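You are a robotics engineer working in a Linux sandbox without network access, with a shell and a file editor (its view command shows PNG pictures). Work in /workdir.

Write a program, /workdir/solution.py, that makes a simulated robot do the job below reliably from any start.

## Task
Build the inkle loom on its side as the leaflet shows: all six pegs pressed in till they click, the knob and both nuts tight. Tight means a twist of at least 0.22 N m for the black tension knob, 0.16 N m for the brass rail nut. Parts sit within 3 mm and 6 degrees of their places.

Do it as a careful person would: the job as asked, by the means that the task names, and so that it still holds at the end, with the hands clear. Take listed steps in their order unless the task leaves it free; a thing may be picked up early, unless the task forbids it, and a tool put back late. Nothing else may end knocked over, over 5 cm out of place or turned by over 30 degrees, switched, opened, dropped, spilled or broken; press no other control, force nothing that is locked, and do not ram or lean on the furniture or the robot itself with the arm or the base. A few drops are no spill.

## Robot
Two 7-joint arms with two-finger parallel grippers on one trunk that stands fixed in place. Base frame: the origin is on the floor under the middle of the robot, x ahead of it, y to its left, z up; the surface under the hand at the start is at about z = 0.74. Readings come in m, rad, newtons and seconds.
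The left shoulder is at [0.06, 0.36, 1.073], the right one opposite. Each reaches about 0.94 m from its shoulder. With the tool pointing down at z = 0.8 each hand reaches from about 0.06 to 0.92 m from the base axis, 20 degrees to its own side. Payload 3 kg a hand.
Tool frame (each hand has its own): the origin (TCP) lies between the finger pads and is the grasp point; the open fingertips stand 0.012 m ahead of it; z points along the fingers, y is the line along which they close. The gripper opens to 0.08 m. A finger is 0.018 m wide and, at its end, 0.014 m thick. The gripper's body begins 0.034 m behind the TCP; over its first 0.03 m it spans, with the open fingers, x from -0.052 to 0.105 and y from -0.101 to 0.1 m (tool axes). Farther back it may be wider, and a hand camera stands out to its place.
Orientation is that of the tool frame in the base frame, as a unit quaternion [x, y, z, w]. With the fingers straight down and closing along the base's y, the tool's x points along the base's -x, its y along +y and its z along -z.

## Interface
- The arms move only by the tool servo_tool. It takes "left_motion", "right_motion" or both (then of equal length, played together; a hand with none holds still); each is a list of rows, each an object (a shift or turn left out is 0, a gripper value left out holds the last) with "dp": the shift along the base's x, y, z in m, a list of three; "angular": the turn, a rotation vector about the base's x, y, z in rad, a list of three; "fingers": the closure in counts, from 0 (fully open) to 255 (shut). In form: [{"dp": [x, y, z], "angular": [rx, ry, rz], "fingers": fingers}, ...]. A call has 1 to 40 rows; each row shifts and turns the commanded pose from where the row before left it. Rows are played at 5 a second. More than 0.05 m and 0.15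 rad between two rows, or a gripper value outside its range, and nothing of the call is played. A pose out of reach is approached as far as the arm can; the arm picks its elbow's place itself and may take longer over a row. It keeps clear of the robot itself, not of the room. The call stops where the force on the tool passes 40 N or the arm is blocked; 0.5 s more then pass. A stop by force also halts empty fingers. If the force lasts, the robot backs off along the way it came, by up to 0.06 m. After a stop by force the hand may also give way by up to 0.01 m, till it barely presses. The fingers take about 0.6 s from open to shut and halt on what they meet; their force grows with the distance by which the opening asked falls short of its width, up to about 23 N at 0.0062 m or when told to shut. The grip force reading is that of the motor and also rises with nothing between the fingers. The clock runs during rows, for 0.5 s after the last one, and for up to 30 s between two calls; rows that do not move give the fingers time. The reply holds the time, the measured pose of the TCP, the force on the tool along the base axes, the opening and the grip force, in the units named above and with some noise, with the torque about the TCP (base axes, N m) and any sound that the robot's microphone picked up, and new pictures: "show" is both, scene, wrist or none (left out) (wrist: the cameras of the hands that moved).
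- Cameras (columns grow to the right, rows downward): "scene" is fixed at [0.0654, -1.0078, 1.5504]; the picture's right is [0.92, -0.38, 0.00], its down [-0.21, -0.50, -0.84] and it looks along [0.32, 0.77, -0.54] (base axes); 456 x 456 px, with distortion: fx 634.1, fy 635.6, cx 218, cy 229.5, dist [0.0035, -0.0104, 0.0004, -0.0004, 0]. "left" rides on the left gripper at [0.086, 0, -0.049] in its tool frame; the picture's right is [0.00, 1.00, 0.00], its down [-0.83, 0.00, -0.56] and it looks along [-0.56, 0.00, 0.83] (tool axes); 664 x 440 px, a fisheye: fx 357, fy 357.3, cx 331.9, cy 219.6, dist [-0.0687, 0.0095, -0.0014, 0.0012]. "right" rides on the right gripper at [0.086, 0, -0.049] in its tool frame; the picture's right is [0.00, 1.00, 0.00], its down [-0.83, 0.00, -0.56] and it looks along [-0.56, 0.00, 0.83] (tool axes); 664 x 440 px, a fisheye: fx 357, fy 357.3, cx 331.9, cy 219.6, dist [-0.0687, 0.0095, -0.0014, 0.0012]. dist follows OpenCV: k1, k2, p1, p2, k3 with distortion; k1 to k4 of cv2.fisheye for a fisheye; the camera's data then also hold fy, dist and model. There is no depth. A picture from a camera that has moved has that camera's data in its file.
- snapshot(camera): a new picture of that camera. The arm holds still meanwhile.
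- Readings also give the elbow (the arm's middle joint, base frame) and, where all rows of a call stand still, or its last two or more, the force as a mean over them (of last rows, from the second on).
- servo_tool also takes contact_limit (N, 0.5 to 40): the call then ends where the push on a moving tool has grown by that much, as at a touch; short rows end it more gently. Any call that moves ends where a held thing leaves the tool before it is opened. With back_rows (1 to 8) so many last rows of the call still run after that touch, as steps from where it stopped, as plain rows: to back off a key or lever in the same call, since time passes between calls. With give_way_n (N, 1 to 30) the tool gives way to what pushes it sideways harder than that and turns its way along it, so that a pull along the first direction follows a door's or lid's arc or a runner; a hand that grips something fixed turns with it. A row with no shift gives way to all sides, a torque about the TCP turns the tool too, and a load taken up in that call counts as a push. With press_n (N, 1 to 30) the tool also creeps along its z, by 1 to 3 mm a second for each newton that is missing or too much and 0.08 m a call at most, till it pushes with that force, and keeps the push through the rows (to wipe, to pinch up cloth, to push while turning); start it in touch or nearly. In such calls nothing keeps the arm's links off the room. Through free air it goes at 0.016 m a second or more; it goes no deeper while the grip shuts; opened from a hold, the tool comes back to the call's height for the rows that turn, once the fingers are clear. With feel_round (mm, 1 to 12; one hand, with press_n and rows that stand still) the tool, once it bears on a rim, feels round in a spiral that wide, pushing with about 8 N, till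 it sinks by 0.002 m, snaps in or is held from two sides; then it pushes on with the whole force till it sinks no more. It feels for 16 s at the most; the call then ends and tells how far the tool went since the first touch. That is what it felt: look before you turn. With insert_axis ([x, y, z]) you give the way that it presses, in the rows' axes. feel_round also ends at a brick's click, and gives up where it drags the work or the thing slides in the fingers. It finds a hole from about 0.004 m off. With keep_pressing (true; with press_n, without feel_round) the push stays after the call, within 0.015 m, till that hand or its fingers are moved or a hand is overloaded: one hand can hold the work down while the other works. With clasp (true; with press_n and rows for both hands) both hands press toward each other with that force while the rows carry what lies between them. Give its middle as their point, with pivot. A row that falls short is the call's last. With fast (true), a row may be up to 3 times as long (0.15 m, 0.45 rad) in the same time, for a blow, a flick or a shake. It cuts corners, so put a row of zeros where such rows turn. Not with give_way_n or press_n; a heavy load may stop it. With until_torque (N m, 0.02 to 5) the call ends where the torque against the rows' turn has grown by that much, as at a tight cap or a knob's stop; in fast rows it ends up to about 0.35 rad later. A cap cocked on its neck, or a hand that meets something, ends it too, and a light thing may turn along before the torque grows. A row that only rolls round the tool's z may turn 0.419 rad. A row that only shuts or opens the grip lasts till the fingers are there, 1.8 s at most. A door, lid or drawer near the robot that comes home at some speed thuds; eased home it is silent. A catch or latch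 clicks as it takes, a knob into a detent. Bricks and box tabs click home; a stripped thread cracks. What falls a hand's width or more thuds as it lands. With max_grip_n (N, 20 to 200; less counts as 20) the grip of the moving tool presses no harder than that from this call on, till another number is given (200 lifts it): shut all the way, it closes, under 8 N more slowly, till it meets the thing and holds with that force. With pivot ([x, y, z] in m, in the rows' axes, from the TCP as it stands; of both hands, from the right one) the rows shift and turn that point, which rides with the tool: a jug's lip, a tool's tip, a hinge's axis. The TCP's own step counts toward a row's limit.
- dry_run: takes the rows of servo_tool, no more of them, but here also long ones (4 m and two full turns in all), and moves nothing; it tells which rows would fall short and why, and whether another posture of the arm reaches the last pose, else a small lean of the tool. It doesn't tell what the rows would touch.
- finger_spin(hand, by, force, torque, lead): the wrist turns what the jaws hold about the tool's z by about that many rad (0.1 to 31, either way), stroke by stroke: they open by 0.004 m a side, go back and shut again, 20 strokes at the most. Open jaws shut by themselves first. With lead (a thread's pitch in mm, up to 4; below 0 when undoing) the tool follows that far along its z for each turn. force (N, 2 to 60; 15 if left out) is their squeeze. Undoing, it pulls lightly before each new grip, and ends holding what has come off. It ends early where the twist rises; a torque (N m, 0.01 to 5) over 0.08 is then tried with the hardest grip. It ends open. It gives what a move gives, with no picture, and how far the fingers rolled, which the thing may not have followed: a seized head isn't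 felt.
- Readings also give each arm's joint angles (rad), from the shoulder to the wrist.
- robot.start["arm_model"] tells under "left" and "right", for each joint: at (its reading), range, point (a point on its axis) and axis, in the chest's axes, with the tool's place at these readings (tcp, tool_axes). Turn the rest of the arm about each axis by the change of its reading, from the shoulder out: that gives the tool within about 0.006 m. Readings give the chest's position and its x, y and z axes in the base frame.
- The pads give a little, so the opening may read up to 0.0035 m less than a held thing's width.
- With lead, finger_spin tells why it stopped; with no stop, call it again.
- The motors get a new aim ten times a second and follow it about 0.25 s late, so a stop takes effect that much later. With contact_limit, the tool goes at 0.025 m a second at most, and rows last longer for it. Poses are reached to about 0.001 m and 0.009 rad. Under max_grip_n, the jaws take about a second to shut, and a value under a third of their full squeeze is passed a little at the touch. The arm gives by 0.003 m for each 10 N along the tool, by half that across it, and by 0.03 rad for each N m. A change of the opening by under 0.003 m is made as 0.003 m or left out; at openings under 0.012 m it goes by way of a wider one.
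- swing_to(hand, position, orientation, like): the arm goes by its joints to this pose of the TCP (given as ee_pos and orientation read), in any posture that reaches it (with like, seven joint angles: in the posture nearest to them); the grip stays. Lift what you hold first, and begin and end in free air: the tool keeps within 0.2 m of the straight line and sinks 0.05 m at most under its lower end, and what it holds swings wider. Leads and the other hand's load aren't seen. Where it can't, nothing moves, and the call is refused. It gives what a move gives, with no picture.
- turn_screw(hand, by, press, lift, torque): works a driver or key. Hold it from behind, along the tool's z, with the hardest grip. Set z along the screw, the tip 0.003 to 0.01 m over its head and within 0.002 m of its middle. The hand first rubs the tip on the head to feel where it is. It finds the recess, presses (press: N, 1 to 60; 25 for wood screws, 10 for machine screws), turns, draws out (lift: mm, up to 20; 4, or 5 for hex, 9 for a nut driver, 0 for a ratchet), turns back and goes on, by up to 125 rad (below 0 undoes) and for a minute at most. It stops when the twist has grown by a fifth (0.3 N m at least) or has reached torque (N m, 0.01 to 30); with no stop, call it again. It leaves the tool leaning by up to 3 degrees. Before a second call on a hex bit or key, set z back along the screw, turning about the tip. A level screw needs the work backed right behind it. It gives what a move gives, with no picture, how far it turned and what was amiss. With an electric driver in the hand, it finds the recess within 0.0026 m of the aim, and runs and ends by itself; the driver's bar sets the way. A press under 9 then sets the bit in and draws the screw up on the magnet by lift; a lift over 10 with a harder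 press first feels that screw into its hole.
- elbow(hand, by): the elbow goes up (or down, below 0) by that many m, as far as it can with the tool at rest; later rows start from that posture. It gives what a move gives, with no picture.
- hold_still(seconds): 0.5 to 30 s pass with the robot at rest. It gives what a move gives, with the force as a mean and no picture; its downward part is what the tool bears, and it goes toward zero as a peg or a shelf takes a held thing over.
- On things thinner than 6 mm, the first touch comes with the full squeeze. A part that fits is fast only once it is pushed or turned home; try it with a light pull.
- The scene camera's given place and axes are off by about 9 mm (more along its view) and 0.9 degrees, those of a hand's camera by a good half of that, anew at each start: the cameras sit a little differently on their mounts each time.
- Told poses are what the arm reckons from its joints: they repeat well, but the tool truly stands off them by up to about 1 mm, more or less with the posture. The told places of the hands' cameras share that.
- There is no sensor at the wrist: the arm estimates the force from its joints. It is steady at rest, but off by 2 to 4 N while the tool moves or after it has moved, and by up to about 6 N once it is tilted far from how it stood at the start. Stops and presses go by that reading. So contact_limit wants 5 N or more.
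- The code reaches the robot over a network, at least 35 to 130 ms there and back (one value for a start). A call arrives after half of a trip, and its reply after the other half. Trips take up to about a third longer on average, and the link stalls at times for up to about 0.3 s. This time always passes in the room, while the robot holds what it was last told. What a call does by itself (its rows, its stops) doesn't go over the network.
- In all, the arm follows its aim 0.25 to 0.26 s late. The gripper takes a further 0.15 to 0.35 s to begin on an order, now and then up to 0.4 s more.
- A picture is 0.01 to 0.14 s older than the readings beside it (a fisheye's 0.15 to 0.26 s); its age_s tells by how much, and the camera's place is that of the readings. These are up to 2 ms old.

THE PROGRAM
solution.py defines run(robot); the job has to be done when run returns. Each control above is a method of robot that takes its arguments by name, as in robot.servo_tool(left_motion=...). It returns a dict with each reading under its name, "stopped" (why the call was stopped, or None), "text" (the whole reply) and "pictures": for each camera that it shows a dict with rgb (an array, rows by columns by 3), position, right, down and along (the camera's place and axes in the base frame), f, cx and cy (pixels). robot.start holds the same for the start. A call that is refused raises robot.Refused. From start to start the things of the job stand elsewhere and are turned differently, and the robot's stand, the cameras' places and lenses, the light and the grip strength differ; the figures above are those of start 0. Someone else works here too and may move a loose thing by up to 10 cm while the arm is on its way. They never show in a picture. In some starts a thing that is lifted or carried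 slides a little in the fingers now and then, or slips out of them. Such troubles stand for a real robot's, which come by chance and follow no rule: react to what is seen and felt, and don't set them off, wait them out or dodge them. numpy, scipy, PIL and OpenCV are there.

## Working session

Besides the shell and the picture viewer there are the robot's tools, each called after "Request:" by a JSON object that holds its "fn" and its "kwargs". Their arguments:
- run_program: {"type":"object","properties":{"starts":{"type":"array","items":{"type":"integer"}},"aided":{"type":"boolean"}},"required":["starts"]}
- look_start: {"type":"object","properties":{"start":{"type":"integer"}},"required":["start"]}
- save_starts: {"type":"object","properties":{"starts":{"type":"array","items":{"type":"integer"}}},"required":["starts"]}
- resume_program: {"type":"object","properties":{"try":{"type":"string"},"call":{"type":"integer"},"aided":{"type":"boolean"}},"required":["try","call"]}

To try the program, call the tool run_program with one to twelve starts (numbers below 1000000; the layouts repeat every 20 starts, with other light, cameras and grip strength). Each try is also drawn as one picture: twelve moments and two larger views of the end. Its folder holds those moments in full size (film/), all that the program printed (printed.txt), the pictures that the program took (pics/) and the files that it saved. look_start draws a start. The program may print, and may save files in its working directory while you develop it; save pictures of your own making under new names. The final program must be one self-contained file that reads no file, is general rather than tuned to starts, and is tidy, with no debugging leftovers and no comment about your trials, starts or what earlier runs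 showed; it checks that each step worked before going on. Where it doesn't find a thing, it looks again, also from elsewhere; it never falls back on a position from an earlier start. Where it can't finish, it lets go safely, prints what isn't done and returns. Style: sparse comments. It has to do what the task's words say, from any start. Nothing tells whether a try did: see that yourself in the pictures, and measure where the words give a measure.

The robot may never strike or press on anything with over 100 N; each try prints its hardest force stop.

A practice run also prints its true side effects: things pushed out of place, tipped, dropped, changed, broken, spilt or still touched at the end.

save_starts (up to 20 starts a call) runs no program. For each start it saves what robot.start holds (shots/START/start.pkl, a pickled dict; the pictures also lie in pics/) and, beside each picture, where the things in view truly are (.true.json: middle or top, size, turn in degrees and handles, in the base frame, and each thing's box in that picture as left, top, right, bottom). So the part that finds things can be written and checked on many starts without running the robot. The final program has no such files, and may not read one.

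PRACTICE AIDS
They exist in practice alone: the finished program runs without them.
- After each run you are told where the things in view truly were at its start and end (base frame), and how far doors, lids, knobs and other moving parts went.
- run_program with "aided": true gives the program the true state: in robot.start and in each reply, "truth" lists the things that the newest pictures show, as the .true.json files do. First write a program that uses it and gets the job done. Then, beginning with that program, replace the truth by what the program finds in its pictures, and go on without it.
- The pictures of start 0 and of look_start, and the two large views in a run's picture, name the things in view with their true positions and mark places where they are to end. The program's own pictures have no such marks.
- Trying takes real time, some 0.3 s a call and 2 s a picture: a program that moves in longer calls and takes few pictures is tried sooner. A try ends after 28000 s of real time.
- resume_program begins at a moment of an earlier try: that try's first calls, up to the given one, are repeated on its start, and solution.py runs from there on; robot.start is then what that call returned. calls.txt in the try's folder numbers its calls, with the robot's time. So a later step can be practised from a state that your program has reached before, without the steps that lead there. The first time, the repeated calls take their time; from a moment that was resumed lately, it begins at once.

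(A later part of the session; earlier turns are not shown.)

```bash
cd /workdir; ls; ls dev runs; cat dev/ex.py; cat dev/cam.py; cat dev/ba.py
```

```text
dev
pics
runs
shots
solution.py
start0
dev:
__pycache__
a.png
b.png
ba.py
cam.py
ex.py
fix0.npy
fix0left.npy
fix0right.npy
geo.py
leaf.png
leaf.py
leafs.png
m_scene0.png
m_scene1.png
mont.py
t.py
tab.py
top.png

runs:
002_start1
003_start0
004_start0
005_start0
006_start0
007_start0
008_start0
009_start0
010_start13
010_start2
010_start4
011_start0
import numpy as np, os, pickle, cv2
from scipy.spatial.transform import Rotation as Rot
DOWN=np.diag([-1.,1,-1]); CAM=np.array([0.086,0,-0.049])
np.set_printoptions(precision=4,suppress=True,linewidth=200)
def RV(*v): return Rot.from_rotvec(v).as_matrix()
def ori(yaw=0,pitch=0,roll=0): return RV(0,0,yaw)@RV(0,pitch,0)@RV(roll,0,0)@DOWN
class X:
    def __init__(s,robot): s.robot=robot; s.r=robot.start; s.truth=robot.start.get('truth')
    def pose(s,h):
        r=s.r; return np.array(r[h+'_ee_pos']),Rot.from_quat(r[h+'_orientation']).as_matrix()
    def say(s,h,tag=''):
        r=s.r
        keys=('stops so far','stopped in','t:','left_','right_','chest','left joints','right joints')
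        extra=[l for l in r['text'].split('\n') if not l.startswith(keys)]
        if tag is not None: print(tag,h[0],r['t'],r[h+'_ee_pos'],'yaw%.2f'%(np.arctan2(*(-s.pose(h)[1][1::-1,0]))),'F',r[h+'_wrist_force'],'Tz',r[h+'_torque'][2],'w',r[h+'_width'],r[h+'_finger_force'],r['stopped'] or '',extra or '')
    def rows(s,h,rows,tag='',**k):
        s.r=s.robot.servo_tool(**{h+'_motion':rows},**k); s.say(h,tag); return s.r
    def go(s,h,p,R=None,step=0.04,fingers=None,tag=None,**k):
        p0,R0=s.pose(h); R=R0 if R is None else R
        d=np.array(p)-p0; a=Rot.from_matrix(R@R0.T).as_rotvec()
        n=int(max(1,np.ceil(np.linalg.norm(d)/step),np.ceil(np.linalg.norm(a)/0.14)))
        row={'dp':list(d/n),'angular':list(a/n)}
        if fingers is not None: row['fingers']=fingers
        return s.rows(h,[row]*n,tag,**k)
    def by(s,h,d,n=1,tag='',**k):
        return s.rows(h,[{'dp':list(np.array(d,float)/n)}]*n,tag,**k)
    def grip(s,h,c,**k): return s.rows(h,[{'fingers':c}],'grip',**k)
    def call(s,name,h,**k):
        s.r=getattr(s.robot,name)(**k); s.say(h,name); return s.r
    def snap(s,h,name):
        r=s.robot.snapshot(camera=h)
        if 'truth' in r: s.truth=r['truth']
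        pickle.dump(dict(r['pictures'][h],truth=r.get('truth'),tcp=s.pose(h) if h!='scene' else None),open(name+'.pkl','wb'))
    def look(s,h,target,R,dist,name):
        along=R@np.array([-0.5625,0,0.8268])
        s.go(h,np.array(target)-along*dist-R@CAM,R,tag=name)
        s.r=s.robot.hold_still(seconds=0.6); s.snap(h,name)
def fine(x,h,p,R,tip=np.zeros(3),tol=0.0003,n=5):
    want=np.array(p)+R@tip
    for k in range(n):
        p0,R0=x.pose(h); e=want-(p0+R0@tip); a=Rot.from_matrix(R@R0.T).as_rotvec()
        if np.linalg.norm(e[:2])<tol and abs(e[2])<0.001 and np.linalg.norm(a)<0.012: break
        if np.linalg.norm(a)<0.012: x.r=x.robot.servo_tool(**{h+'_motion':[{'dp':list(e*0.8)}]})
        else: x.r=x.robot.servo_tool(**{h+'_motion':[{'dp':list(p-p0),'angular':list(a)}]})
    x.say(h,'fine%d'%k)
def tr(x,name,h='right'):
    r=x.robot.snapshot(camera=h); L=[(t['centre'],t['yaw'],t['tilt']) for t in r['truth'] if name in t['name']]; print('   truth',name,L, 'frame',[(t['centre'],t['yaw']) for t in r['truth'] if 'frame' in t['name']]); return L
def pick(x,h,p,z,R=DOWN,op=60):
    x.go(h,[*x.pose(h)[0][:2],0.98]); x.go(h,[*p,0.98],R,fingers=op); x.go(h,[*p,z+0.03],R); x.go(h,[*p,z],R,step=0.01); fine(x,h,[*p,z],R,tol=0.0005,n=3)
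    x.grip(h,255); p0,R0=x.pose(h); x.by(h,[0,0,0.02],3,tag=None); x.go(h,[*p,0.98],R)
    return R0.T@(np.array([*p,z])-p0)
def over(x,h,t,z,off,R=DOWN):
    x.go(h,[*t,0.98],R); x.go(h,[*t,z+0.015],R); x.go(h,[*t,z],R,step=0.01); fine(x,h,np.array([*t,z])-R@off,R,off,tol=0.0005)
def lower(x,h,n,step=0.0015,f=5):
    f0=x.r[h+'_wrist_force'][2]
    for k in range(n):
        r=x.by(h,[0,0,-step],tag=None)
        if r[h+'_wrist_force'][2]-f0>f: break
    x.say(h,'lower%d'%k)
import numpy as np, cv2, pickle, json
from scipy.spatial.transform import Rotation as Rot
np.set_printoptions(precision=4,suppress=True,linewidth=200)
class V:
    def __init__(s,p,fix=np.zeros(6)):
        s.p=p; s.rgb=p['rgb']; s.c0=np.array(p['position'],float)
        R=np.array([p['right'],p['down'],p['along']],float).T
        u,_,vt=np.linalg.svd(R); s.R0=u@vt; s.set(fix)
    def set(s,fix):
        s.c=s.c0+s.R0@fix[:3]; s.R=s.R0@Rot.from_rotvec(fix[3:6]).as_matrix(); return s
    def proj(s,P):
        q=(np.asarray(P)-s.c)@s.R; p=s.p; k=p['dist']
        r=np.hypot(q[...,0],q[...,1])+1e-12; t=np.arctan2(r,q[...,2]); t2=t*t
        d=t*(1+t2*(k[0]+t2*(k[1]+t2*(k[2]+t2*k[3]))))/r
        return np.stack([p['cx']+p['f']*q[...,0]*d,p['cy']+p['fy']*q[...,1]*d],-1)
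    def ray(s,uv):
        p=s.p;k=p['dist'];uv=np.asarray(uv,float)
        x=(uv[...,0]-p['cx'])/p['f'];y=(uv[...,1]-p['cy'])/p['fy'];d=np.hypot(x,y)+1e-12;t=d.copy()
        for _ in range(12):
            t2=t*t;t=d/(1+t2*(k[0]+t2*(k[1]+t2*(k[2]+t2*k[3]))))
        return np.stack([x/d*np.sin(t),y/d*np.sin(t),np.cos(t)],-1)@s.R.T
    def on(s,uv,z):
        r=s.ray(uv);return s.c+r*((z-s.c[2])/r[...,2])[...,None]
    def plane(s,o,ex,ey,w,h,res):
        a,b=np.meshgrid((np.arange(w)-(w-1)/2)*res,(np.arange(h)-(h-1)/2)*res)
        uv=s.proj(np.array(o)+a[...,None]*np.array(ex)+b[...,None]*np.array(ey)).astype(np.float32)
        return cv2.remap(s.rgb,uv[...,0],uv[...,1],cv2.INTER_CUBIC)
def load(f):
    if f.endswith('pkl'): return V(pickle.load(open(f,'rb')))
    p=json.load(open(f[:-4]+'.json'));p['rgb']=np.ascontiguousarray(cv2.imread(f)[:,:,::-1]);return V(p)
def zoom(v,c,half,sc=4):
    x0,y0=int(c[0]-half[0]),int(c[1]-half[1])
    im=cv2.warpAffine(np.ascontiguousarray(v.rgb[:,:,::-1]),np.array([[sc,0,-x0*sc],[0,sc,-y0*sc]],float),(int(2*half[0]*sc),int(2*half[1]*sc)),flags=cv2.INTER_CUBIC)
    im=(255*(im/255.)**0.7).astype(np.uint8)
    def draw(P,col=(0,255,0)):
        for u in (v.proj(P).reshape(-1,2)-[x0,y0])*sc: cv2.circle(im,(int(u[0]*16),int(u[1]*16)),16,col,-1,cv2.LINE_AA,4)
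    return im,draw
def ring(c,r,R=np.eye(3),n=36):
    a=np.arange(n)*2*np.pi/n; return np.array(c)+np.c_[np.cos(a),np.sin(a),0*a]@R.T*r
import sys; sys.path.insert(0,'dev')
from cam import *
from scipy.optimize import least_squares
def hole(v,P):
    res=0.0002;n=161
    im=v.plane(P,[1,0,0],[0,1,0],n,n,res)[...,0].astype(float)
    bg=np.percentile(im,70); 
    m=(im<0.62*bg).astype(np.uint8)
    k,lab,st,ce=cv2.connectedComponentsWithStats(m)
    best=None
    for i in range(1,k):
        d=2*np.sqrt(st[i,4]/np.pi)*res
        if 0.008<d<0.016 and abs(st[i,2]-st[i,3])<8 and st[i,0]>0 and st[i,1]>0 and st[i,0]+st[i,2]<n and st[i,1]+st[i,3]<n:
            best=(v.proj(P+np.r_[(ce[i]-80)*res,0]),d)
    return best
for h in ('right','left'):
  vs=[load(f'runs/005_start0/{h}{i}.pkl') for i in range(12)]
  H=np.array([[ 0.4682,-0.0347,0.7686],[0.5318,-0.0343,0.7683],[0.6148,-0.0338,0.7681],[0.6144,0.0673,0.7672],[0.5308,0.1326,0.7669],[0.467,0.132,0.7673]])
  fix=np.zeros(6)
  for it in range(3):
    obs=[]
    for i,v in enumerate(vs):
        v.set(fix)
        for j,P in enumerate(H):
            b=hole(v,P)
            if b is not None: obs.append((i,j,b[0],b[1]))
    def f(x):
        for v in vs: v.set(x[:6])
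        Hh=x[6:].reshape(-1,3)
        return np.concatenate([vs[i].proj(Hh[j])-u for i,j,u,d in obs])
    r=least_squares(f,np.r_[fix,H.ravel()],x_scale=0.001,loss='soft_l1')
    fix=r.x[:6];H=r.x[6:].reshape(-1,3)
  print(h,len(obs),fix,np.std(r.fun),np.median([o[3] for o in obs]))
  print(H)
  res=r.fun.reshape(-1,2)
  print(np.array([res[[k for k,o in enumerate(obs) if o[0]==i]].mean(0) for i in range(12)]).T.round(2))
  np.save(f'dev/fix0{h}.npy',fix)
  M=np.array([[-35,145],[-35,82],[-35,0],[65,0],[130,82],[130,145.]])/1000
  p0=[dict(v.p) for v in vs]
  def model(x,M=M):
    c,s=np.cos(x[3]),np.sin(x[3]); return np.c_[M@np.array([[c,s],[-s,c]])+x[:2],np.full(len(M),x[2])]
  for mode in ['rigid','rigid+f','rigid+f+c+k','free','free+f+c+k','pnp','pnp+f+c']:
    def f(x):
        for v,p in zip(vs,p0):
            v.set(x[:6]); v.p=dict(p)
            if '+f' in mode: v.p['f']=p['f']*(1+x[10]);v.p['fy']=p['fy']*(1+x[10])
            if '+c' in mode: v.p['cx']+=x[11]*300;v.p['cy']+=x[12]*300; v.p['dist']=np.array(p['dist'])+[x[13],0,0,0]
        MM=M+x[14:26].reshape(-1,2)*('free' in mode or 'pnp' in mode)
        Hh=model(x[6:10],MM)
        e=[]
        if 'pnp' in mode:
            for i,v in enumerate(vs): v.set(x[:6]+x[26+6*i:32+6*i])
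            e=[x[26:]/np.tile([4e-4]*3+[5e-4]*3,12)*0.1]
        return np.concatenate([vs[i].proj(Hh[j])-u for i,j,u,d in obs]+[x[10:26]]+e)
    x0=np.r_[fix,0.614,0,0.77,np.pi/2,np.zeros(16+72*('pnp' in mode))]
    r=least_squares(f,x0,x_scale=0.001)
    print(mode,r.x[:6],r.x[6:10],r.x[10:14],np.std(r.fun[:2*len(obs)]).round(3))
    if mode in('free','pnp'): print(((M+r.x[14:26].reshape(-1,2))*1000).T.round(1))
```

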